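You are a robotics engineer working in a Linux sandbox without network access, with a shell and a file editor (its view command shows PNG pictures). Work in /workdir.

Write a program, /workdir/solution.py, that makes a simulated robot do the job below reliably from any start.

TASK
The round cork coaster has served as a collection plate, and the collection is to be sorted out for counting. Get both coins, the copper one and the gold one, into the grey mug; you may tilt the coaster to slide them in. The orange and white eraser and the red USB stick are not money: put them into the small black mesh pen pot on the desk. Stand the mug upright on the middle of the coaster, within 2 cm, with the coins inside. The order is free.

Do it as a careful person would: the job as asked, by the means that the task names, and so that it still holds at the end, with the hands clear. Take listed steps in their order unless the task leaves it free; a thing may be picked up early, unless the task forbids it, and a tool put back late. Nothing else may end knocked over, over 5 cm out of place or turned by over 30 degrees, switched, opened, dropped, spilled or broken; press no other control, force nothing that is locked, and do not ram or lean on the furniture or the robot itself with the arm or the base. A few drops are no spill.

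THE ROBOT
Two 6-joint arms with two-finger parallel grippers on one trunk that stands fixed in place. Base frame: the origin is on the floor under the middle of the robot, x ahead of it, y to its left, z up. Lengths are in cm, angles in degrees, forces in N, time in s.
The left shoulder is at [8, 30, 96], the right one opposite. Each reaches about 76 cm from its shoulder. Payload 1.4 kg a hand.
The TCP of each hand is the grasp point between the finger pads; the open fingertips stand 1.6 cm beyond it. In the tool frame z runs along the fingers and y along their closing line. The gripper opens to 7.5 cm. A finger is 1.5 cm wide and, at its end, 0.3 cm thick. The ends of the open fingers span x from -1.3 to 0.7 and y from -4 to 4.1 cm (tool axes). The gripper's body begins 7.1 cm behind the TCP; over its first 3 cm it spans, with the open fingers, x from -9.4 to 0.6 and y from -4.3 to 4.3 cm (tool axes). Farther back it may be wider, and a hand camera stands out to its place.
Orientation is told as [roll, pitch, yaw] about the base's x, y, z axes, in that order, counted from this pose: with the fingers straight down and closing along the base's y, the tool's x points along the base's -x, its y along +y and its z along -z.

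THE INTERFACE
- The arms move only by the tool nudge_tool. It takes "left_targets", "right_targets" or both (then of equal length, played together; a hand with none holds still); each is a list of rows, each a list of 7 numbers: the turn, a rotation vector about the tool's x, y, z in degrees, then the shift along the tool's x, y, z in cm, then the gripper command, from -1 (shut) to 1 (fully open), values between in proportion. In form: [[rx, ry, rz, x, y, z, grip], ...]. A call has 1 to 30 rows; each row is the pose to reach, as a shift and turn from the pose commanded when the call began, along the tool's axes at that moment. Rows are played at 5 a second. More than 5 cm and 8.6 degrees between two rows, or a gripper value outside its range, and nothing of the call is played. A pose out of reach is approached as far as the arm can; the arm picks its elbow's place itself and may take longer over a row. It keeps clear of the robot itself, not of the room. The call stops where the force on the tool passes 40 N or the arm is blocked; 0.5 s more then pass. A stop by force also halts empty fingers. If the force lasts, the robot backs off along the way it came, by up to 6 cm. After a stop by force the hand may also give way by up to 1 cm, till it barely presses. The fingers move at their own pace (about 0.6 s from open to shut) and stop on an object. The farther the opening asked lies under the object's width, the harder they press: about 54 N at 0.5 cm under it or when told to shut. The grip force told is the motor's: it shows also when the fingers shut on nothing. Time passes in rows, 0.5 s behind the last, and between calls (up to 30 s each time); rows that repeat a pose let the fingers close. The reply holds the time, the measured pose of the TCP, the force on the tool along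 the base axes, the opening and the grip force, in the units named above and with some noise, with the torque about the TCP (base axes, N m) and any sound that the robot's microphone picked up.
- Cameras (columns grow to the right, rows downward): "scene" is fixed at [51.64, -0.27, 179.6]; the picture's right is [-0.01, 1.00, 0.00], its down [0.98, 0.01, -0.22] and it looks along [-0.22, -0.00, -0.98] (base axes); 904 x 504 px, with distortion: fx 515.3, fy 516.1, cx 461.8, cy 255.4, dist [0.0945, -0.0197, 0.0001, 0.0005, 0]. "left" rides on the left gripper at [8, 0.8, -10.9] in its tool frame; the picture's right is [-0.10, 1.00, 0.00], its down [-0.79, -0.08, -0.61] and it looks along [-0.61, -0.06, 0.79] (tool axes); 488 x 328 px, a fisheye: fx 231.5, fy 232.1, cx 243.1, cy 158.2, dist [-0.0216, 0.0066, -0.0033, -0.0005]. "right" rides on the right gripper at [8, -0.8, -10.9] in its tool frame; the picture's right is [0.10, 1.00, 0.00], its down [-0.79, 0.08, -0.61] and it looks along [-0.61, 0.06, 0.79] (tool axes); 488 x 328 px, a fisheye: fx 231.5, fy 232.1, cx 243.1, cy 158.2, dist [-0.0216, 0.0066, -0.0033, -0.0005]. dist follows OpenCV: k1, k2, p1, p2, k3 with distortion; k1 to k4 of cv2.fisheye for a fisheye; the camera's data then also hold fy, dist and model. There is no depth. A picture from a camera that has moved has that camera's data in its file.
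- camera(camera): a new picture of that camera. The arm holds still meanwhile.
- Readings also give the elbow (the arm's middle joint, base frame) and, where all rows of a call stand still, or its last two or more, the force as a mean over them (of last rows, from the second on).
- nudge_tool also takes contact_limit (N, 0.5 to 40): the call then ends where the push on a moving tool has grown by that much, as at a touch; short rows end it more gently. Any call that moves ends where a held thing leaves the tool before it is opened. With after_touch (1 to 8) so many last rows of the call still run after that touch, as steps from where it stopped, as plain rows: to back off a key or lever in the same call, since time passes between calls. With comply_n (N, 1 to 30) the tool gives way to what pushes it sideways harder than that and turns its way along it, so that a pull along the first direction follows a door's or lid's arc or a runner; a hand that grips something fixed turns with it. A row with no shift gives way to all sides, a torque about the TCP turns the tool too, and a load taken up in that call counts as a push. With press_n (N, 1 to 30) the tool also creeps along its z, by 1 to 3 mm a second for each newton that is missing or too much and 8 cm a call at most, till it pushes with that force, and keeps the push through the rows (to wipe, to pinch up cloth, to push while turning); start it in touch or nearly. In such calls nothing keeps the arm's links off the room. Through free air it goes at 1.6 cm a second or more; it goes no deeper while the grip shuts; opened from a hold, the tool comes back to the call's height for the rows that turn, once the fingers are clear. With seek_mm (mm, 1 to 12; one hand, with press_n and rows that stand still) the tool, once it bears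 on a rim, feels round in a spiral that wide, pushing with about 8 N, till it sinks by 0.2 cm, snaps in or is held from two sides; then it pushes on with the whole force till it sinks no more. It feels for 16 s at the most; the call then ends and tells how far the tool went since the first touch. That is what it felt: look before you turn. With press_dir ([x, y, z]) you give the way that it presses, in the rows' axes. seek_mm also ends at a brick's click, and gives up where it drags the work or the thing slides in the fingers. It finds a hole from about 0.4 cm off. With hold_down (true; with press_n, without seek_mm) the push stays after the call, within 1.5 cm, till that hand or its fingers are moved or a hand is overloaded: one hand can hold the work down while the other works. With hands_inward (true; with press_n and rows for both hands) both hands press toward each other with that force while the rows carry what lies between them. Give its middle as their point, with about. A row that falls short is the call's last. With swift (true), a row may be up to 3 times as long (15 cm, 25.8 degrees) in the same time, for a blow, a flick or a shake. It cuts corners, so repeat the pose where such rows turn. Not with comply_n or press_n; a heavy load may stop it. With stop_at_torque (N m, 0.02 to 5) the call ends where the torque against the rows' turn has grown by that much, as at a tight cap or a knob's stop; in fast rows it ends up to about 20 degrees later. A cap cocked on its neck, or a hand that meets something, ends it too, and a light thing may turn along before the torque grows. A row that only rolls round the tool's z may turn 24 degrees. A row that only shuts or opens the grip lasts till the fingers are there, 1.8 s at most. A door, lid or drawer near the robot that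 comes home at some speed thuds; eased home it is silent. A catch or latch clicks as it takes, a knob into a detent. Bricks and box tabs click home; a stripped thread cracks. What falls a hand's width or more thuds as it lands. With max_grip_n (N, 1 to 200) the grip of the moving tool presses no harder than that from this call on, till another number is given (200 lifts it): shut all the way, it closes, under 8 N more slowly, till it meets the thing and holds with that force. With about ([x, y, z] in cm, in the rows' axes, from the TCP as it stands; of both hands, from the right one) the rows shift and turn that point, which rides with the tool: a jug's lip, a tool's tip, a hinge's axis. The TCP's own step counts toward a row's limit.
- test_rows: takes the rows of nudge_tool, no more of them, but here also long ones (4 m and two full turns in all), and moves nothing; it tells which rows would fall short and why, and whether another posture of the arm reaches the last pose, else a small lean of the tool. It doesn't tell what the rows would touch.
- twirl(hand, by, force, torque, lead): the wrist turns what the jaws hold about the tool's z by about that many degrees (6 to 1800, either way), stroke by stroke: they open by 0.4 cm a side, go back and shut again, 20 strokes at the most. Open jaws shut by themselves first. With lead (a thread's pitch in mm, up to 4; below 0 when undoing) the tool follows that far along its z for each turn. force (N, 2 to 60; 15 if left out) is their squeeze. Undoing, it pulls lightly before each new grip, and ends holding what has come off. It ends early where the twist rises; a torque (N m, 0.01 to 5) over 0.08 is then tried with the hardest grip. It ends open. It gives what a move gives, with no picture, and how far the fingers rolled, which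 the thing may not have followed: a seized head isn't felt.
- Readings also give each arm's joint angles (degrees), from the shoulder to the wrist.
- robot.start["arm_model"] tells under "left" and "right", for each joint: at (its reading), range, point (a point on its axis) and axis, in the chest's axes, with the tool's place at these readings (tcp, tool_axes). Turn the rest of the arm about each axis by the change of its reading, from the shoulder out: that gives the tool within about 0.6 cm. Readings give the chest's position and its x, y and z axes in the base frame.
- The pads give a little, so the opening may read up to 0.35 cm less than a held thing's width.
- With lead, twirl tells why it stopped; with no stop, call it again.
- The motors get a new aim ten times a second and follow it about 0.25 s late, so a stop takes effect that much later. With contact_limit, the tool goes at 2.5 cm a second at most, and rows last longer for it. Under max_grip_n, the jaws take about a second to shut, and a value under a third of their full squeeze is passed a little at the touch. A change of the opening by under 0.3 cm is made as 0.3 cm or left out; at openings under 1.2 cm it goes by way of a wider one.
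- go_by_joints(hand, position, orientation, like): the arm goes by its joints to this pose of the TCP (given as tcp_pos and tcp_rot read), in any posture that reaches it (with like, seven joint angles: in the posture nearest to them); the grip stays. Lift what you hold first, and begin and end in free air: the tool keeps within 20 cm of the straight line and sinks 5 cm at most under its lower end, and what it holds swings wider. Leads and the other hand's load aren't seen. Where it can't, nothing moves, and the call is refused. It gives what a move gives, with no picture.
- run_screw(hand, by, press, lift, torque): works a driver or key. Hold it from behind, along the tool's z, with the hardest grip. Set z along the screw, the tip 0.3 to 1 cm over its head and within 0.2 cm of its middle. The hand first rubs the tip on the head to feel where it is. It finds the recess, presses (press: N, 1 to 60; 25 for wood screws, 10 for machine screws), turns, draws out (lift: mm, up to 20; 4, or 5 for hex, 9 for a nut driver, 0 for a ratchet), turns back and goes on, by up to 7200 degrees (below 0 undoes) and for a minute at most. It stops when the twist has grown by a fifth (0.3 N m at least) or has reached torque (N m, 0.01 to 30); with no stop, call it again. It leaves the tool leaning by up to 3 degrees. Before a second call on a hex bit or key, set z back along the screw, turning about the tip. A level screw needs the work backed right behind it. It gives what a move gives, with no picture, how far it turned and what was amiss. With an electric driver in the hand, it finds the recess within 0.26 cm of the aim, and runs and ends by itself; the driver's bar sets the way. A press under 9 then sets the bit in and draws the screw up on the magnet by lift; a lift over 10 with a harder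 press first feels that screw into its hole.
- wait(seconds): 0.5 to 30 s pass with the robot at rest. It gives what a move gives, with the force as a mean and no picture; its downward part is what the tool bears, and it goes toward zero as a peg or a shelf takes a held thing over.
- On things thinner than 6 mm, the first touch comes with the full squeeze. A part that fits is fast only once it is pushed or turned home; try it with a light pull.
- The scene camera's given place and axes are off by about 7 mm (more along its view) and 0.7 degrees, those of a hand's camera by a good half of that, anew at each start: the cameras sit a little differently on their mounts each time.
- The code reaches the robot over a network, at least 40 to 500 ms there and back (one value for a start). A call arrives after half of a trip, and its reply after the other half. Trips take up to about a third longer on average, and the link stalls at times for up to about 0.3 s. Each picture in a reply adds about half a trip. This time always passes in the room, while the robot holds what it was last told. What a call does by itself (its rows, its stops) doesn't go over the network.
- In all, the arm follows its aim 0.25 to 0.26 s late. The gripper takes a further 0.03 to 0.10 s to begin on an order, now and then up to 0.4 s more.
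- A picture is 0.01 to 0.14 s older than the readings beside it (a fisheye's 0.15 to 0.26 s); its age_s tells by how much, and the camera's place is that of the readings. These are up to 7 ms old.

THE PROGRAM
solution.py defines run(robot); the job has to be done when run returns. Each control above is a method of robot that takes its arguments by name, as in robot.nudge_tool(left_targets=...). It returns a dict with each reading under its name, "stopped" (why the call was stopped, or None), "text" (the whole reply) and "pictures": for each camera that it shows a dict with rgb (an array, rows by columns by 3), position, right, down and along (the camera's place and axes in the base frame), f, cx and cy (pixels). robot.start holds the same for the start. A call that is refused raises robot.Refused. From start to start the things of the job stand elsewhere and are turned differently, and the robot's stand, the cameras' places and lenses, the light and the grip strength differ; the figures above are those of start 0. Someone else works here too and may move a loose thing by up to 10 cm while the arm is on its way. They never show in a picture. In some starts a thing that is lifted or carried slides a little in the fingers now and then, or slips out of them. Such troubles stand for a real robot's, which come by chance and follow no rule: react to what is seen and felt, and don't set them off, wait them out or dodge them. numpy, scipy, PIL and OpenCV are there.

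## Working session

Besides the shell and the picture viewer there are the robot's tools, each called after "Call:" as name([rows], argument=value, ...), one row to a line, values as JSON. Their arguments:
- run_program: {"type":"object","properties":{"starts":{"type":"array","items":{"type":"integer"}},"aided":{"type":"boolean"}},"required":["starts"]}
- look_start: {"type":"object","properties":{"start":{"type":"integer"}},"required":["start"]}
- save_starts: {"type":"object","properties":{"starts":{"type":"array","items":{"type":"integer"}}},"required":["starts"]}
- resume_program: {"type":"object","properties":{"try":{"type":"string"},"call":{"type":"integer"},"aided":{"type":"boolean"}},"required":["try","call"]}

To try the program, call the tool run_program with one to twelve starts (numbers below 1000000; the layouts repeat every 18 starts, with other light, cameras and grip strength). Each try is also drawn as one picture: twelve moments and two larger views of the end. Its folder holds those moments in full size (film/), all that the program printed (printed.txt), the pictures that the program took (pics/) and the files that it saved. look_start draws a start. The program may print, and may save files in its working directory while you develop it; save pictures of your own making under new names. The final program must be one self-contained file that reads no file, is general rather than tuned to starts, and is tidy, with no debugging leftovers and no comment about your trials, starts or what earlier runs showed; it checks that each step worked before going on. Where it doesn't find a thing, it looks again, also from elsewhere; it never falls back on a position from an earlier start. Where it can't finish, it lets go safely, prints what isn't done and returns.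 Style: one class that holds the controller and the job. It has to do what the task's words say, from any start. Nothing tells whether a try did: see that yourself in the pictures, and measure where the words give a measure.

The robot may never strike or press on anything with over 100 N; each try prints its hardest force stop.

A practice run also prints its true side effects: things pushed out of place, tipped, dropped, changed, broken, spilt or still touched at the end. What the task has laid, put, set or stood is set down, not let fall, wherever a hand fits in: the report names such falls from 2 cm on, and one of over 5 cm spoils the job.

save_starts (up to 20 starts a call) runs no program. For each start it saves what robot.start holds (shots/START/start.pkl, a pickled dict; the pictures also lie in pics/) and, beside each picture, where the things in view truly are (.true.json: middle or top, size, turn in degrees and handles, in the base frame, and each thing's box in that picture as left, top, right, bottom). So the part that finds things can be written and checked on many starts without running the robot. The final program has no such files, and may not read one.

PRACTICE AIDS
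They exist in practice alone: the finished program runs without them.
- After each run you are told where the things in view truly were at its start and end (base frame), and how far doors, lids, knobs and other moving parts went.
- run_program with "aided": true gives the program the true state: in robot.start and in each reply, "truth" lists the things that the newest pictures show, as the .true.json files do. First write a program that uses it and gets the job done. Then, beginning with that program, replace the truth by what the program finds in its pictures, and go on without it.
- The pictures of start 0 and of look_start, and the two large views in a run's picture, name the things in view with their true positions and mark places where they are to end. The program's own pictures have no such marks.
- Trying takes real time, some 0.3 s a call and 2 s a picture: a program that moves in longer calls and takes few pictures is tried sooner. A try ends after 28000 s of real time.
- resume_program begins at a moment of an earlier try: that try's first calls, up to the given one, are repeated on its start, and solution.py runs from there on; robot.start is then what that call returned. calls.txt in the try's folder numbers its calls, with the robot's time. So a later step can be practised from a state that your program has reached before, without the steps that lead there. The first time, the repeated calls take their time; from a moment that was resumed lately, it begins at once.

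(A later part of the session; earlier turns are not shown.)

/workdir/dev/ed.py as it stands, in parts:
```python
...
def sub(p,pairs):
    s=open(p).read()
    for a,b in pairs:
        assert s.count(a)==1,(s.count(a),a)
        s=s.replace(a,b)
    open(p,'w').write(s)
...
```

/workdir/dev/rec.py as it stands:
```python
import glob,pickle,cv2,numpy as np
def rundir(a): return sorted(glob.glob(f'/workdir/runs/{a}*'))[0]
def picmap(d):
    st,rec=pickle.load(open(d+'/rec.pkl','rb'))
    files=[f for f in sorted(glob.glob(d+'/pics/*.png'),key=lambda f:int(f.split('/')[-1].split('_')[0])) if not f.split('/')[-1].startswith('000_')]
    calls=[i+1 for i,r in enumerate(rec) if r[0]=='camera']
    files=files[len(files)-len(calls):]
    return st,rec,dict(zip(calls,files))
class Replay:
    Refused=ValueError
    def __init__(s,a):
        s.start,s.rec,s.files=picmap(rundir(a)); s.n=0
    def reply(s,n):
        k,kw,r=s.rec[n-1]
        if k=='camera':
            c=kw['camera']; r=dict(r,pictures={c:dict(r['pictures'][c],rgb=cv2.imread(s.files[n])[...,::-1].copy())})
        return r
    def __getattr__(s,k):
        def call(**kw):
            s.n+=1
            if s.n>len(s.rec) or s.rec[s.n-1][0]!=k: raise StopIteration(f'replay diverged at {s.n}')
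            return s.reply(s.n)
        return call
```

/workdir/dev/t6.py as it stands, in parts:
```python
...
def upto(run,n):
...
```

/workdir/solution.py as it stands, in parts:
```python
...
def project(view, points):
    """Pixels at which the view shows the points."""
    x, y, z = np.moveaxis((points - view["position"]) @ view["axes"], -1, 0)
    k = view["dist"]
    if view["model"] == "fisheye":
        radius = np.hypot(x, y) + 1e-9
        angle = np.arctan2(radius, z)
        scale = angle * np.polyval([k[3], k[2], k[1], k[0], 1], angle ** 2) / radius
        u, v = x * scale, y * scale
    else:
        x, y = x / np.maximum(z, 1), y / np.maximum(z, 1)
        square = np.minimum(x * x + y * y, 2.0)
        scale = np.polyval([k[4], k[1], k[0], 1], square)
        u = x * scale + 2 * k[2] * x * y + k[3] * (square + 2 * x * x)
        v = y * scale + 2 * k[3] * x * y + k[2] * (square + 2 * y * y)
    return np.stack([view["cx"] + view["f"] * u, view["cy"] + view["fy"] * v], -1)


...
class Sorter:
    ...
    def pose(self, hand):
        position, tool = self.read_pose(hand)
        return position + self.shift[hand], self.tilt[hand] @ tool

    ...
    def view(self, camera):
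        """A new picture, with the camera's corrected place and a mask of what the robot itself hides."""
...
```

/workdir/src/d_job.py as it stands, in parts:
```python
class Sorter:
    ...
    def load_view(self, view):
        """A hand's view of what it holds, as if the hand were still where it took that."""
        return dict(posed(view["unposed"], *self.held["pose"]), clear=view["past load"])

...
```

```bash
cd /workdir && cat > dev/lowers.py <<'E'
import glob,re,numpy as np,sys
V=lambda s:np.array([float(x) for x in s.split(',')])
out=[]
for f in sorted(glob.glob('/workdir/runs/*/log.txt')):
    if f<'/workdir/runs/017': continue
    L=open(f).read().split('\n'); job=''; 
    for i,l in enumerate(L):
        m=re.search(r'workable \{.*\} (.*?) =>',l)
        if m: job=m[1]
        m=re.match(r'\[ *(\d+) +\d+\]( +)lower (\w+) \[(.*?)\] (\S+)(.*)',l)
        if m:
            F=[];P=[];bad=False
            for k in L[i+1:]:
                q=re.match(r'\[.*?\]( +)(.*)',k)
                if not q or len(q[1])<=len(m[2]): break
                if '!!!' in k: bad=True
                z=re.search(r'-> \[(.*?)\] .* F=\[(.*?)\]',k)
                if z: P.append(V(z[1])); F.append(V(z[2])[2])
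            if F: out.append((max(F),f.split('/')[-2],m[1],job,'travel' if 'within=2' in m[6] else 'final',bad,F,[p[2] for p in P],np.ptp(np.array(P)[:,:2],axis=0).max()))
out.sort(key=lambda o:-o[0])
for o in out[:45]: print(*o[1:6],[float(x) for x in o[6]],[float(x) for x in o[7]])
for job in set((o[3],o[4]) for o in out):
    x=[o[0] for o in out if (o[3],o[4])==job]; d=[o[8] for o in out if (o[3],o[4])==job]
    print(job,len(x),np.percentile(x,[50,90,99]).round(1),np.percentile(d,[50,90,99]).round(1))
E
python3 dev/lowers.py
```

```text
024_start81 543 pull the coaster travel True [1.7, 0.8, 5.6, 14.1] [89.6, 87.7, 86.5, 86.4]
024_start85 225 reach into the pen pot final True [1.1, 0.3, 1.7, 6.1, 7.0, 9.1] [88.8, 87.5, 87.3, 87.3, 87.1, 87.0]
024_start81 327 carry the mug to the coaster final False [1.5, 4.0, 5.7, 5.2, 7.8, 8.1] [86.5, 85.5, 85.4, 85.3, 85.3, 85.2]
024_start85 241 reach into the pen pot final False [3.9, 5.6, 7.1, 2.4] [87.4, 87.2, 87.0, 82.0]
024_start81 560 pull the coaster travel False [0.9, 2.7, 5.6, 6.2, 3.4, 3.6] [89.6, 87.7, 86.2, 85.1, 82.7, 81.0]
023_start72 226 reach into the pen pot final False [2.5, 4.1, 3.9] [86.4, 85.1, 84.9]
020_start69 199 carry the mug to the coaster final False [1.7, 3.9] [86.7, 85.2]
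021_start77 52 pinch the coin travel False [-0.2, 3.8, 1.6, 3.1, 2.1] [88.6, 87.0, 85.3, 83.3, 81.5]
017_start17 183 carry the mug to the coaster final False [3.7, 1.6] [85.5, 83.8]
021_start77 336 take the USB stick travel False [2.9, 2.0, 1.2, 1.4, 1.9, 3.7] [89.9, 88.2, 86.4, 84.7, 83.0, 81.4]
023_start72 59 pinch the coin travel False [1.6, 2.7, 1.2, 3.7, 2.6] [88.3, 86.6, 84.9, 83.1, 81.4]
024_start80 104 carry the mug to the coaster final False [3.7, 1.7] [86.0, 84.2]
024_start86 255 take the USB stick travel False [1.0, 3.7, 0.7, 2.0, 1.6, 1.7] [89.1, 87.5, 85.9, 84.2, 82.4, 80.8]
021_start73 20 pinch the coin travel False [-0.3, 2.3, 3.6, 2.7, 2.8, 3.2] [88.5, 87.1, 85.4, 83.7, 82.2, 80.6]
017_start17 145 reach into the mug final False [1.9, 3.5, 1.6] [86.6, 84.8, 83.8]
023_start72 178 free the eraser travel False [-0.4, 0.2, -0.5, 0.8, 2.1, 2.2, 3.5] [87.0, 85.8, 84.6, 83.6, 82.7, 81.2, 79.5]
019_start54 66 pinch the coin travel False [0.4, 3.4, 2.0, 1.0, 2.1] [88.7, 86.9, 85.3, 83.7, 81.8]
020_start63 57 pull the coaster clear travel False [1.8, 1.2, 3.4, 1.6, 1.3, 1.5, 2.3] [90.2, 88.6, 86.8, 85.2, 83.4, 81.6, 79.9]
020_start64 59 pinch the coin travel False [1.6, 3.4, 0.8, 2.4, 1.8] [88.7, 87.0, 85.5, 83.6, 82.0]
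023_start72 22 pinch the coin travel False [1.9, 0.9, 3.4, 1.5, 1.9] [88.7, 86.8, 85.3, 83.7, 82.1]
024_start78 61 pinch the coin travel False [1.4, 3.4, 2.8, 1.4, 1.8] [88.8, 87.1, 85.5, 83.9, 82.0]
024_start81 379 carry the mug to the coaster final False [3.3, 3.4] [87.0, 85.3]
024_start83 113 carry the mug to the coaster final False [2.3, 3.4] [86.5, 84.8]
019_start58 24 pinch the coin travel False [-0.1, 1.4, 3.1, 3.3, 1.9, 2.8] [88.7, 87.4, 85.7, 83.9, 82.4, 80.8]
020_start54 23 pinch the coin travel False [2.5, 1.8, 2.6, 3.3, 2.4] [88.7, 87.2, 85.5, 83.7, 82.1]
020_start66 142 carry the mug to the coaster final False [3.3, 0.5] [86.6, 84.9]
021_start72 74 pinch the coin travel False [3.3, 2.1, 1.3, 1.4, 2.0] [88.3, 86.5, 84.9, 83.3, 81.8]
021_start74 288 take the USB stick travel False [2.6, 1.5, 3.3, 0.1, 1.9, 1.8] [89.2, 87.6, 86.0, 84.1, 82.5, 80.9]
021_start75 132 look at the coaster travel False [-2.5, 3.3, 2.1, 2.1] [88.8, 87.6, 85.9, 84.3]
022_start68 23 pinch the coin travel False [2.7, 2.3, 3.3, 2.5, 1.8] [88.6, 86.8, 85.2, 83.6, 82.0]
022_start68 103 pinch the coin travel False [3.1, 1.9, 3.3, 2.7, 1.6] [89.1, 87.6, 85.9, 84.1, 82.4]
024_start79 106 carry the mug to the coaster final False [2.2, 3.3, 2.2] [86.6, 85.0, 84.2]
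017_start11 175 take the USB stick travel False [1.3, 1.6, 1.1, 2.2, 3.2, 2.1] [89.3, 87.8, 86.2, 84.6, 82.8, 81.0]
017_start17 25 pinch the coin travel False [0.8, 1.8, 2.3, 2.9, 3.2] [88.6, 87.1, 85.1, 83.3, 81.6]
019_start62 56 pinch the coin travel False [-1.4, 1.0, 1.8, 0.0, 3.2, 1.7] [89.4, 87.9, 86.2, 84.3, 83.0, 81.4]
020_start63 20 pinch the coin travel False [1.0, 3.1, 0.5, 2.1, 3.2] [89.5, 87.8, 86.1, 84.3, 82.4]
020_start67 84 reach into the mug final False [1.5, 3.2, 1.7] [86.7, 85.1, 83.6]
020_start70 180 take the USB stick travel False [0.9, 2.2, 2.4, 2.9, 2.0, 3.2] [88.4, 86.7, 85.0, 83.3, 81.6, 79.8]
023_start75 108 pull the coaster travel False [3.2, 2.2, 2.3, 2.0, 2.1, 1.7] [88.1, 86.5, 84.8, 83.1, 81.5, 79.8]
024_start84 61 pinch the coin travel False [2.3, 1.4, 2.9, 2.3, 2.4, 3.2] [89.5, 87.8, 85.9, 84.4, 82.7, 81.2]
018_start14 185 take the eraser travel False [0.3, 3.1, 1.3, -0.2, 0.1] [87.5, 87.8, 85.7, 84.0, 82.1]
019_start54 134 pull the coaster clear travel False [1.6, 1.6, 3.1, 2.9, 1.5, 1.2] [88.8, 87.3, 85.6, 83.7, 81.9, 80.5]
019_start57 56 pinch the coin travel False [-1.5, 1.3, 1.9, 2.4, 2.3, 3.1] [89.4, 88.0, 86.4, 84.5, 83.1, 81.4]
019_start61 61 pinch the coin travel False [0.2, 1.6, 3.1, 1.3, 0.9] [89.8, 87.8, 86.0, 84.3, 82.5]
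020_start65 24 pinch the coin travel False [3.1, 1.1, 1.5, 2.0, 2.7] [88.8, 87.1, 85.6, 83.9, 82.3]
('look at the coaster', 'travel') 6 [2.2 2.9 3.3] [0.3 0.3 0.3]
('pinch the coin', 'travel') 110 [2.5 3.3 3.7] [0.3 0.5 0.8]
('free the eraser', 'travel') 7 [2.6 3.2 3.5] [0.4 0.7 0.9]
('pull the coaster', 'travel') 6 [ 3.1 10.2 13.7] [0.3 0.8 1. ]
('reach into the pen pot', 'final') 87 [1.3 2.6 7.4] [0.1 0.4 1.8]
('pull the coaster clear', 'travel') 15 [2.3 3.1 3.4] [0.3 0.5 0.6]
('take the USB stick', 'travel') 63 [2.4 2.9 3.7] [0.3 0.5 0.6]
('free the USB stick', 'travel') 5 [2.3 2.9 3.1] [0.4 0.5 0.6]
('take the eraser', 'travel') 50 [1.6 2.5 3.1] [0.5 1.  1.2]
('carry the mug to the coaster', 'final') 80 [2.1 3.1 4.8] [0.1 0.3 0.6]
('reach into the mug', 'travel') 5 [2.4 2.9 3.1] [0.2 0.4 0.4]
('reach into the mug', 'final') 90 [2.  2.7 3.2] [0.2 0.3 0.6]
```

```bash
cd /workdir && for f in runs/01[6-9]*/log.txt runs/02*/log.txt; do grep -H -A14 "stray_coins.*=> (\[" $f | grep "stray_coins.*=> (\[\|spot_coins.* 3.50" | sed 's/runs\///; s/\/log.txt//' | cut -c1-220 | sed 's/  */ /g'; done | sed 's/=> .*) \[(peak/=> [(peak/' | head -70
```

```text
017_start10:[142 201] stray_coins <scene> => [(peak, 0.95, [33.6, 9.1]), (peak, 0.62, [61.2, -52.9])]
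017_start10-[145 207] spot_coins <left> [33.6,9.1,75.1] 3.50 => [(peak, 0.74, [33.7, 9.1])]
017_start17:[117 138] stray_coins <scene> => [(peak, 0.91, [33.3, 11.6])]
017_start17-[120 143] spot_coins <left> [33.3,11.6,75.1] 3.50 => [(peak, 0.77, [33.9, 12.2])]
019_start54:[ 95 142] stray_coins <scene> => [(peak, 0.61, [72.5, 6.8])]
019_start59:[ 92 103] stray_coins <scene> => [(peak, 0.62, [44.0, 26.3])]
019_start61:[ 93 115] stray_coins <scene> => [(peak, 0.63, [68.7, 33.5])]
019_start62:[ 99 125] stray_coins <scene> => [(peak, 0.66, [61.2, -54.1])]
020_start54:[ 95 140] stray_coins <scene> => [(peak, 0.78, [65.4, 20.8])]
020_start69:[ 89 116] stray_coins <scene> => [(peak, 0.61, [18.6, 35.9])]
020_start70:[ 96 112] stray_coins <scene> => [(peak, 0.6, [34.4, -52.1])]
021_start72:[118 172] stray_coins <scene> => [(peak, 0.88, [29.9, 14.9])]
021_start72-[121 177] spot_coins <left> [29.9,14.9,75.1] 3.50 => [(peak, 0.71, [30.0, 14.5])]
021_start73:[117 181] stray_coins <scene> => [(peak, 0.93, [33.8, 18.4])]
021_start73-[120 188] spot_coins <left> [33.8,18.4,75.1] 3.50 => [(peak, 0.77, [33.7, 18.6])]
021_start74:[126 166] stray_coins <scene> => [(peak, 0.79, [47.7, 16.3])]
021_start74-[129 171] spot_coins <left> [47.7,16.3,75.1] 3.50 => [(peak, 0.55, [47.6, 16.3])]
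021_start75:[143 173] stray_coins <scene> => [(peak, 0.87, [32.6, 1.6])]
021_start75-[146 178] spot_coins <right> [32.6,1.6,75.1] 3.50 => [(peak, 0.73, [32.6, 1.4])]
021_start75:[184 228] stray_coins <scene> => [(peak, 0.87, [32.6, 1.6])]
021_start75-[187 234] spot_coins <right> [32.6,1.6,75.1] 3.50 => [(peak, 0.77, [32.6, 1.5])]
021_start75:[223 278] stray_coins <scene> => [(peak, 0.61, [46.8, -8.5])]
021_start76:[156 200] stray_coins <scene> => [(peak, 0.68, [56.6, -46.9])]
021_start77:[127 170] stray_coins <scene> => [(peak, 0.87, [34.1, 8.5]), (peak, 0.62, [43.7, 26.9])]
021_start77-[131 178] spot_coins <right> [34.1,8.5,75.1] 3.50 => [(peak, 0.66, [34.1, 8.4])]
021_start77:[175 238] stray_coins <scene> => [(peak, 0.63, [43.7, 26.8]), (peak, 0.62, [34.7, -37.1])]
022_start75:[ 97 114] stray_coins <scene> => [(peak, 0.61, [46.8, -8.5])]
024_start78:[ 92 137] stray_coins <scene> => [(peak, 0.78, [72.0, 9.4]), (peak, 0.68, [62.0, 26.5])]
024_start81:[108 143] stray_coins <scene> => [(peak, 0.72, [57.5, -31.6]), (peak, 0.66, [47.7, -19.0])]
024_start81-[111 147] spot_coins <right> [47.7,-19.0,75.1] 3.50 => [(peak, 0.4, [47.6, -17.6]), (peak, 0.37, [48.8, -19.1]), (peak, 0.31, [45.1, -18.7]
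024_start81:[165 214] stray_coins <scene> => [(peak, 0.73, [57.5, -31.6]), (peak, 0.71, [47.9, -27.4]), (peak, 0.61, [48.3, -17.9
024_start81-[168 218] spot_coins <right> [47.9,-27.4,75.1] 3.50 => () 
024_start81:[228 292] stray_coins <scene> => [(peak, 0.73, [57.5, -31.6])]
024_start82:[ 90 114] stray_coins <scene> => [(peak, 0.65, [44.7, 24.1])]
024_start83:[105 127] stray_coins <scene> => [(peak, 0.71, [63.5, 23.6]), (peak, 0.68, [55.5, 26.0]), (peak, 0.64, [56.0, -51.4])
```

```bash
cd /workdir && cat dev/t6.py; cat dev/ed.py; cat sheet; ls dev
```

```text
# replay a run up to a call, with its own code, and hand the Sorter and the view to the present code
import sys,io,contextlib; sys.path.insert(0,'/workdir/dev')
from rec import *
def upto(run,n):
    R=Replay(run); G={}; exec(open(rundir(run)+'/solution.py').read().split('# emulated slips')[0],G); S=G['Sorter']; f=S.view; box={}
    class Stop(BaseException): pass
    def g(self,c):
        v=f(self,c)
        if R.n>=n: box.update(S=self,v=v); raise Stop
        return v
    S.view=g
    try:
        with contextlib.redirect_stdout(io.StringIO()): G['run'](R,'/tmp/replay.txt')
    except Stop: pass
    N={}; exec(''.join(open(f'/workdir/src/{f}.py').read() for f in('a_head','b_vision','c_arm','d_job')),N)
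    s=N['Sorter'](R); s.__dict__.update(box['S'].__dict__)
    return N,s,box['v']
if __name__=='__main__':
    N,s,v=upto(sys.argv[1],int(sys.argv[2])); name=sys.argv[3]; old=s.places[name]
    print(old,s.spot(v,name),s.places[name],N['DEBUG'])
    im=np.clip(v['rgb']*1.3,0,255).astype(np.uint8).copy(); im[v['clear']<.5]=im[v['clear']<.5]//2+np.uint8([40,0,0])
    for c,col in((old,(0,255,0)),(s.places[name],(255,255,0))):
        for p in N['project'](v,N['cylinder'](c,3.9,9.5)): cv2.circle(im,p.astype(int).tolist(),1,col,-1)
    cv2.imwrite('/workdir/dev/v.png',im[...,::-1])
import re
def sub(p,pairs):
    s=open(p).read()
    for a,b in pairs:
        assert s.count(a)==1,(s.count(a),a)
        s=s.replace(a,b)
    open(p,'w').write(s)
def method(name,text,p='/workdir/src/d_job.py',after=None):
    """replace (or insert after `after`, or delete with '') a method / function"""
    s=open(p).read(); ind='    ' if 'd_job' in p else ''
    m=re.search(rf'^{ind}def {after or name}\(.*?(?=^{ind}def |^{ind}# ---|^def |^DEBUG|\Z)',s,re.S|re.M); assert m,name
    tail=re.search(r'\n*$',m[0])[0]; text=text.strip('\n')+tail if text else ''
    open(p,'w').write(s[:m.end()]+text+s[m.end():] if after else s[:m.start()]+text+s[m.end():])
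H,V,A,J=[f'/workdir/src/{f}.py' for f in('a_head','b_vision','c_arm','d_job')]
#!/usr/bin/env python3
"""sheet RUN n n n ... : hand/scene pictures of those calls -> dev/v.png"""
import sys; sys.path.insert(0,'/workdir/dev')
from rec import *
ims=[]
for a in sys.argv[1:]:
    if a.startswith('0') : d=rundir(a); F=picmap(d)[2]; continue
    f=F[int(a)]; im=cv2.imread(f)
    if 'scene' in f: im=im[176:504,208:696].copy()
    cv2.putText(im,d.split('start')[-1]+':'+a,(5,15),0,.5,(0,255,255)); ims.append(im)
n=min(3,len(ims))
while len(ims)%n: ims.append(ims[0]*0)
cv2.imwrite('/workdir/dev/v.png',np.vstack([np.hstack(ims[i:i+n]) for i in range(0,len(ims),n)]))
base.py
c1.py
cache.py
cache2.py
dist.pkl
dist.py
dragtest.py
e1.py
ed.py
f1.py
f2.py
fit.py
grips.py
h.png
heldmug.pkl
heldmug.py
heldmug2.py
heldmug3.py
j1.py
lowers.py
m0.png
m1.png
m2.png
moves.py
mugs.py
ob.py
p1.py
p2.py
p3.py
p4.py
p5.py
p6.py
pl.py
rec.py
sheet.py
slip.py
src_017
src_019
src_021
summ.py
t1.py
t2.py
t3.py
t4.py
t5.py
t6.py
tail.py
tr.py
truecam.py
truth.py
v.png
v1.py
vb.py
vc.py
vm.py
vs.py
vt.py
vt2.py
vv.py
```

```bash
cd /workdir && nproc && cat > dev/hy.py <<'E'
import sys,io,contextlib,glob,pickle; sys.path.insert(0,'/workdir/dev')
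from rec import *
from multiprocessing import Pool
def one(run):
    cv2.setNumThreads(1)
    R=Replay(run); G={}; exec(open(rundir(run)+'/solution.py').read().split('# emulated slips')[0],G); S=G['Sorter']; f=S.spot_round_thing; out=[]
    def g(self,view,name,centre,reach):
        old=self.yaws.get('mug'); r=f(self,view,name,centre,reach)
        if name=='mug' and r is not None:
            v=view
            if view['camera']!='scene':
                v=G['posed'](view['unposed'],*self.pose(view['camera']))
            keep={k:v[k] for k in('position','axes','dist','model','cx','cy','f','fy','camera')}
            px=G['project'](v,r).astype(int)
            out.append(dict(run=run,n=R.n,old=old,new=self.yaws['mug'],place=r,view=dict(keep,rgb=np.clip(v['rgb'],0,255).astype(np.uint8),clear=v['clear'].astype(np.uint8)),placings=self.mug_placings,taken='mug' in self.taken))
        return r
    S.spot_round_thing=g
    try:
        with contextlib.redirect_stdout(io.StringIO()): G['run'](R,'/tmp/replay%s.txt'%run)
    except BaseException as e: print(run,repr(e)[:100])
    hand=[o for o in out if o['view']['camera']!='scene']; sc=[o for o in out if o['view']['camera']=='scene']
    return hand+sc[::3]
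if __name__=='__main__':
    runs=[d.split('/')[-1] for d in sorted(glob.glob('/workdir/runs/0[12]*')) if d.split('/')[-1][:3] in('019','020','024')]
    with Pool(4) as p: A=sum(p.map(one,runs),[])
    pickle.dump(A,open('/workdir/dev/hy.pkl','wb')); print(len(A))
E
time python3 dev/hy.py
```

```text
2
019_start58 StopIteration('replay diverged at 18')
019_start59 StopIteration('replay diverged at 17')
020_start63 StopIteration('replay diverged at 51')
020_start64 StopIteration('replay diverged at 16')
020_start69 StopIteration('replay diverged at 38')
020_start70 StopIteration('replay diverged at 16')
024_start83 StopIteration('replay diverged at 16')
024_start84 StopIteration('replay diverged at 51')
41
real	0m35.243s
user	1m3.568s
sys	0m3.116s
```

```bash
cd /workdir && cat dev/rec.py; python3 - <<'E'
import pickle,collections
A=pickle.load(open('/workdir/dev/hy.pkl','rb')); print(collections.Counter(a['run'] for a in A))
E
```

```text
import glob,pickle,cv2,numpy as np
def rundir(a): return sorted(glob.glob(f'/workdir/runs/{a}*'))[0]
def picmap(d):
    st,rec=pickle.load(open(d+'/rec.pkl','rb'))
    files=[f for f in sorted(glob.glob(d+'/pics/*.png'),key=lambda f:int(f.split('/')[-1].split('_')[0])) if not f.split('/')[-1].startswith('000_')]
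    calls=[i+1 for i,r in enumerate(rec) if r[0]=='camera']
    files=files[len(files)-len(calls):]
    return st,rec,dict(zip(calls,files))
class Replay:
    Refused=ValueError
    def __init__(s,a):
        s.start,s.rec,s.files=picmap(rundir(a)); s.n=0
    def reply(s,n):
        k,kw,r=s.rec[n-1]
        if k=='camera':
            c=kw['camera']; r=dict(r,pictures={c:dict(r['pictures'][c],rgb=cv2.imread(s.files[n])[...,::-1].copy())})
        return r
    def __getattr__(s,k):
        def call(**kw):
            s.n+=1
            if s.n>len(s.rec) or s.rec[s.n-1][0]!=k: raise StopIteration(f'replay diverged at {s.n}')
            return s.reply(s.n)
        return call
Counter({'019_start56': 2, '019_start57': 2, '019_start61': 2, '019_start62': 2, '020_start54': 2, '020_start63': 2, '020_start66': 2, '020_start71': 2, '024_start79': 2, '024_start80': 2, '024_start81': 2, '024_start82': 2, '024_start84': 2, '019_start54': 1, '019_start55': 1, '019_start58': 1, '019_start59': 1, '019_start60': 1, '020_start64': 1, '020_start65': 1, '020_start67': 1, '020_start68': 1, '020_start69': 1, '020_start70': 1, '024_start78': 1, '024_start83': 1, '024_start85': 1, '024_start86': 1})
```

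```bash
cd /workdir && diff <(head -40 /tmp/replay024_start83.txt | cut -c1-150) <(head -40 runs/024_start83/log.txt| cut -c1-150) | head -30; ls runs/024_start83/pics | head -12
```

```text
16,40c16,40
< [  7     9]      !!! KeyError('unposed') Traceback (most recent call last):
<   File "<string>", line 1618, in g
<   File "<string>", line 963, in spot
<   File "/workdir/dev/hy.py", line 12, in g
<     v=G['posed'](view['unposed'],*self.pose(view['camera']))
<                  ~~~~^^^^^^^^^^^
< KeyError: 'unposed'
< 
< [  7     9]  put_back 
< [  7     9]   => None  [(mug, 0.91), (share, 0.88, [1.9, 0.3, -0.7])]
< [  7     9]  move_coin 
< [  7     9]   survey coaster mug
< [  7     9]    park left
< [  7     9]    park right
< [  7     9]     travel right [39.7,-30.0,87.7] y0/l-0/r2 within=1.00
< [  7     9]    !!! RuntimeError('generator raised StopIteration') 
< [  7     9]  put_back 
< [  7     9]  move_coin 
< [  7     9]   survey coaster mug
< [  7     9]    park left
< [  7     9]    park right
< [  7     9]     travel right [39.7,-30.0,87.7] y0/l-0/r2 within=1.00
< [  8    14]      . r 21r  -> [39.4,-29.8,91.4] [0.4,-0.2,-0.5] w=7.51 F=[7.6,0.9,0.3]  
< [  9    15]      . r 2r  -> [39.8,-30.0,89.4] [0.4,-0.9,0.0] w=7.51 F=[-0.2,0.1,2.5]  
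< [ 10    15]   coin_on_coaster 
---
> [  7     9]     spot <right> mug => True [38.0,8.4,84.5] 320.00 sh[1.6,0.2,-0.7] [(mug, 0.91), (share, 0.88, [1.9, 0.3, -0.7])]
> [  8     9]     notice_moves {'pen pot'} => ()  [(pen pot, 0.63)]
> [  8     9]     workable {position=[37.8,8.4,90.0] hand=right cost=0.81 tool=y10/l25/r-0} look at the mug =>   
000_left.json
000_left.png
000_right.json
000_right.png
000_scene.json
000_scene.png
001_scene.json
001_scene.png
004_right.json
004_right.png
008_right.json
008_right.png
```

```bash
cd /workdir && python3 - <<'E'
import sys; sys.path.insert(0,'dev')
from ed import *
sub('dev/hy.py',[("""            v=view
            if view['camera']!='scene':
                v=G['posed'](view['unposed'],*self.pose(view['camera']))
""","""            v=G['corrected'](last[0],last[1][1])
"""),("    S.spot_round_thing=g\n","""    S.spot_round_thing=g
    fr=G['find_round_thing']; last=[]
    def h(v,*a,**k):
        r=fr(v,*a,**k); last[:]=[v,r]; return r
    G['find_round_thing']=h
"""),("Pool(4)","Pool(2)")])
E
time python3 dev/hy.py
```

```text
340
real	3m36.533s
user	6m47.663s
sys	0m7.253s
```

```bash
cd /workdir && cat > dev/hy2.py <<'E'
import pickle,numpy as np,cv2,sys
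N={}; exec(''.join(open(f'/workdir/src/{f}.py').read() for f in('a_head','b_vision','c_arm','d_job')),N)
A=pickle.load(open('/workdir/dev/hy.pkl','rb')); last=None
for a in A:
    v=dict(a['view'],rgb=a['view']['rgb'].astype(np.float32),clear=a['view']['clear'].astype(np.float32))
    s=N['handle_scores'](v,a['place']); y=10*s.argmax()
    far=np.abs(N['wrapped'](np.arange(36)*10-y))>40
    if a['run']!=last: print('\n'+a['run'][-2:],end=' '); last=a['run']
    print(f"{v['camera'][0]}{'*' if a['taken'] else ''}{y}:{100*s.max():.0f}/{100*s[far].max():.0f}",end=' ')
E
python3 dev/hy2.py
```

```text
54 r320:24/3 r300:22/1 l250:22/9 l250:26/3 r320:40/18 l*310:19/9 l*40:0/0 s310:25/14 s320:38/4 s320:38/5 s*310:22/2 s*320:12/2 s*320:12/2 s*320:40/10 s*320:40/12 s*320:40/9 s*320:40/11 s*320:40/12 s*320:40/9 s*320:40/9 s*320:40/7 
55 r320:12/9 l310:27/2 l190:4/2 r320:15/9 s310:21/2 s310:22/2 s320:24/5 s*310:40/5 s*310:40/6 s*310:40/6 s*310:40/8 
56 r270:35/9 l270:31/5 l270:33/2 l270:23/6 l*260:28/8 s270:30/1 s270:30/1 s270:30/1 s*250:14/9 s*250:13/9 s*250:14/9 s*250:14/9 s*250:14/9 
57 r320:25/22 r320:29/3 r320:30/7 s310:39/2 s310:40/2 s310:40/2 s*310:33/2 s*310:32/2 s*310:34/2 s*310:33/2 
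58 r320:19/10 l310:26/5 l310:26/6 l310:28/19 l*310:19/3 l*310:12/8 s310:20/1 s310:20/3 s*320:36/7 s*310:17/4 s*320:21/4 s*310:16/4 s*320:21/3 
59 r20:23/13 l320:23/6 l10:17/2 l320:26/3 s310:15/10 s310:16/10 s310:16/10 s*310:37/1 s*310:39/2 s*310:36/1 s*310:36/1 
60 r320:33/5 l350:3/0 l70:8/4 l340:1/1 s310:10/3 s310:11/2 s310:12/2 s*290:38/3 s*290:38/2 s*290:38/2 s*290:38/3 
61 l310:15/4 l310:29/2 l200:4/3 l310:7/7 s320:14/4 s310:12/5 s310:10/3 s*290:23/3 s*290:18/2 s*290:24/1 s*290:24/2 
62 r320:25/2 r320:33/3 r270:27/25 s310:24/4 s310:24/4 s310:29/4 s*10:6/5 s*10:6/5 s*10:5/5 s*310:8/6 
54 r0:13/4 l170:5/3 l250:1/1 r320:14/10 s310:25/14 s310:24/14 s310:25/15 s*310:40/4 s*310:40/5 s*310:40/5 s*310:40/4 
63 r30:27/17 r40:14/13 r280:24/17 s270:32/2 s270:31/2 s0:0/0 s0:0/0 s*260:22/7 s*260:22/6 s*260:22/6 s*260:23/7 
64 r320:10/4 l310:13/7 l320:20/1 l320:26/7 s310:17/5 s310:12/4 s310:12/4 s*310:13/1 s*310:13/1 s*310:18/1 s*310:13/1 
65 r320:18/7 l50:15/10 l80:20/18 l340:5/2 l310:26/3 l*260:24/24 s320:26/2 s320:26/1 s320:26/1 s*270:38/9 s*270:37/9 s*270:37/10 s*270:37/9 
66 l320:22/10 l320:19/8 l260:30/15 l*190:20/18 l*190:19/8 s310:25/1 s310:26/2 s310:26/1 s*310:9/2 s*180:6/6 s*290:7/6 s*290:9/5 s*290:7/5 
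67 r310:29/4 l90:8/4 l240:2/2 l320:6/3 l*70:12/6 s310:22/3 s310:22/3 s310:22/3 s*290:20/3 s*290:19/4 s*290:21/3 s*290:20/3 
68 r310:8/4 l310:4/4 l330:8/2 l310:15/3 s310:19/6 s310:19/6 s310:19/6 s310:19/6 s*320:18/-1 s*320:37/1 s*320:37/1 s*320:38/1 
69 r270:1/0 r310:8/6 l320:21/6 l*320:21/10 r*320:28/13 l*290:18/7 s310:22/1 s310:24/0 s310:21/0 s*320:7/1 s*340:6/5 s*340:6/4 s*340:6/5 s*340:6/5 
70 r350:9/2 r330:22/5 l250:20/10 l30:17/15 r310:24/5 s310:37/3 s310:35/15 s310:40/6 s*310:17/3 s*310:16/3 s*310:17/3 s*310:19/3 
71 r20:8/3 l310:30/6 l190:8/6 l310:23/5 l*310:26/7 s310:10/3 s310:9/3 s310:10/3 s*310:27/-1 s*310:28/-1 s*310:27/-0 s*310:28/-0 
78 r320:20/4 l50:4/2 l190:3/0 l270:7/3 s310:13/2 s310:11/2 s310:12/1 s*290:39/0 s*290:39/4 s*290:39/1 s*290:40/4 
79 l70:11/2 l310:25/4 l320:20/9 s310:9/3 s310:9/4 s310:9/3 s*290:39/3 s*290:38/4 s*290:39/4 s*290:39/4 s*290:39/4 
80 r320:20/1 r320:35/7 r270:29/23 s310:20/3 s310:13/6 s310:22/3 s*310:26/2 s*310:28/3 s*310:28/2 s*310:25/2 
81 r280:22/15 r40:21/17 r280:22/5 l*270:40/5 l*270:34/5 l*270:35/6 r*270:33/5 r*270:30/13 l*290:20/17 s270:40/5 s270:40/8 s270:40/13 s270:40/2 s*60:12/0 s*280:26/5 s*280:25/6 s*70:5/0 s*60:11/0 
82 r320:17/4 l320:16/3 l70:1/0 l320:28/1 s310:30/3 s310:31/4 s310:30/2 s*310:40/8 s*310:40/7 s*310:40/5 s*310:40/8 
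83 r110:13/10 l50:13/6 l310:20/5 l340:2/1 l310:6/4 s320:13/3 s320:14/2 s320:14/2 s*260:33/2 s*260:36/4 s*260:36/2 s*260:35/3 
84 l240:36/5 l310:11/8 l320:19/14 s310:26/7 s310:26/7 s310:26/7 s*310:36/2 s*310:37/1 s*310:36/1 s*310:36/1 
85 r310:30/3 l120:4/2 l240:1/0 l310:6/1 s310:32/4 s320:15/4 s310:32/4 s*290:31/2 s*290:32/2 s*290:30/2 s*290:32/2 s*290:30/2 
86 r320:14/6 l310:18/1 l330:4/2 l290:14/6 s310:6/4 s310:6/4 s310:7/5 s310:7/4 s*290:39/-0 s*290:39/0 s*290:40/-0 s*290:40/-0 s*290:40/-1 
```

```bash
cd /workdir && cat > dev/cl.py <<'E'
import glob,re,numpy as np
V=lambda s:np.array([float(x) for x in s.split(',')])
u=lambda d:np.array([np.cos(np.radians(d)),np.sin(np.radians(d))])
R={'eraser':[],'USB stick':[]}
for f in sorted(glob.glob('/workdir/runs/*/log.txt')):
    if f<'/workdir/runs/019': continue
    L=open(f).read().split('\n')
    for i,l in enumerate(L):
        m=re.search(r'spot <(left|right)> (eraser|USB stick).*=> True \[(.*?)\] (\S+)',l)
        if m: name,p=m[2],V(m[3])[:2]
        m=re.search(r'straddle .* tool=y(-?\d+)/l(\d+)',l)
        if m: y,lean=float(m[1]),m[2]
        if 'check_load' in l:
            m=re.search(r'\[\(([\d.]+), \[(.*?)\]',L[i+1])
            if m:
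                d=V(m[2])-p; R[name].append((float(m[1]),d@u(y),d@u(y+90),lean,f.split('/')[-2][-2:]))
            else: R[name].append((9,0,0,lean,f.split('/')[-2][-2:]))
for k,r in R.items():
    print(k); print('  '.join(f"{a:.2f}:{b:+.1f},{c:+.1f}(l{l})" for a,b,c,l,s in sorted(r)))
E
python3 dev/cl.py
```

```text
eraser
0.33:-0.7,+0.3(l24)  0.33:+0.2,-0.3(l16)  0.39:-0.0,-0.6(l12)  0.42:-0.0,+0.1(l12)  0.43:-0.1,-0.0(l20)  0.46:+0.3,+0.0(l12)  0.47:+1.8,-0.0(l24)  0.48:-0.2,+0.7(l20)  0.48:-0.1,-0.1(l8)  0.50:-0.1,+0.6(l4)  0.50:+0.3,-0.9(l20)  0.53:-0.7,+0.6(l16)  0.54:+0.2,+0.8(l20)  0.55:-0.1,+0.5(l4)  0.60:+0.1,+0.3(l12)  0.64:-0.0,+1.0(l4)  0.65:-0.2,-0.5(l4)  0.65:+0.4,+0.0(l12)  0.68:-0.2,-0.3(l12)  0.68:-0.2,-0.5(l4)  0.68:-0.1,+0.1(l24)  0.68:+0.6,-0.8(l20)  0.71:-0.5,+0.2(l28)  0.74:+0.0,-0.6(l36)  0.81:+2.3,-0.5(l20)  0.83:-2.6,+0.4(l36)  0.83:-0.2,-0.2(l28)  0.86:+1.0,-0.3(l32)  0.87:-0.1,-0.6(l28)  0.94:-0.1,-1.0(l28)  0.95:-2.3,+0.4(l36)  1.03:+0.3,-0.7(l20)  1.05:+2.4,-0.6(l20)  1.08:+0.1,-0.1(l16)  1.11:-2.8,-0.4(l36)  1.11:+0.7,+0.4(l36)  1.25:+0.3,+0.1(l32)  1.28:+0.6,-0.4(l28)  1.97:-3.6,+0.2(l32)  1.98:-4.7,+3.1(l24)  2.23:-0.8,-0.4(l20)  2.31:-0.8,-0.7(l20)
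USB stick
0.52:-1.9,+0.5(l12)  0.53:+0.0,+0.0(l12)  0.59:-0.3,+0.1(l12)  0.62:-0.1,-0.2(l12)  0.63:-0.1,+0.0(l12)  0.65:-0.2,-0.5(l12)  0.65:-0.1,+0.2(l12)  0.65:-0.0,+0.4(l12)  0.68:-0.1,-0.2(l12)  0.71:-0.2,+0.1(l12)  0.72:-1.4,-0.1(l20)  0.72:-0.2,-0.0(l12)  0.73:-0.2,+0.1(l12)  0.76:-0.1,+0.2(l4)  0.77:-1.0,+0.2(l24)  0.77:-0.1,-0.3(l12)  0.78:-0.1,-0.6(l12)  0.78:-0.1,-0.1(l12)  0.80:-0.1,+0.0(l12)  0.81:-0.2,-0.0(l12)  0.85:-0.2,+0.2(l12)  0.88:-0.2,+0.2(l12)  0.94:-0.3,+0.7(l12)  0.94:-0.3,-0.1(l12)  0.97:-0.0,-0.9(l12)  1.17:-0.4,+0.7(l12)  1.21:-0.3,+0.8(l12)  1.23:-0.3,-0.6(l24)  1.27:-1.4,-0.4(l24)  1.32:-1.5,+0.2(l12)  1.32:-0.4,+0.9(l12)  1.35:+0.6,+0.2(l40)  1.59:-0.5,+0.2(l16)  1.67:-2.0,-0.1(l8)  1.69:-1.9,+0.3(l12)  1.83:-0.6,-0.2(l40)  1.95:-2.1,-0.1(l12)  2.20:-0.5,-0.8(l36)  9.00:+0.0,+0.0(l4)  9.00:+0.0,+0.0(l4)
```

```bash
cd /workdir && cat >> dev/cl.py <<'E'
import sys; sys.path.insert(0,'/workdir/dev')
from t6 import upto
print()
for f in sorted(glob.glob('/workdir/runs/*/log.txt')):
    if f<'/workdir/runs/019' or '/021' in f or '/022' in f or '/023' in f: continue
    L=open(f).read().split('\n')
    for i,l in enumerate(L):
        m=re.search(r'spot <(left|right)> (eraser|USB stick).*=> True \[(.*?)\] (\S+)',l)
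        if m: name,p=m[2],V(m[3])[:2]
        m=re.search(r'spot <(left|right)> pen pot',l)
        if m: n=int(l[1:4])
        if 'check_load' in l:
            m=re.search(r'\[\(([\d.]+), \[(.*?)\]',L[i+1])
            if m and float(m[1])<1.5 and np.linalg.norm(V(m[2])-p)>1.0:
                N,s,v=upto(f.split('/')[-2],n)
                r=N['find_bar'](s.load_view(v),name,s.held['pose'][0],3)
                print(f.split('/')[-2],n,name,m[1],(V(m[2])-p).round(1),r and round(float(N['wrapped'](r[1]-s.yaws[name]))),flush=True)
E
python3 dev/cl.py | tail -n +5
```

```text
019_start54 259 eraser 0.5 [ 0.8 -0.6] -1
019_start58 209 eraser 0.95 [-2.2  0.9] -171
019_start58 250 USB stick 0.72 [-0.7 -1.2] 178
020_start54 169 eraser 0.81 [2.2 0.8] -179
020_start64 192 USB stick 0.77 [-0.8 -0.7] 170
020_start71 182 eraser 0.83 [-1.7  2. ] -171
024_start84 204 USB stick 1.32 [-1.  -1.1] -174
024_start85 221 USB stick 1.27 [-0.2 -1.4] -174
```

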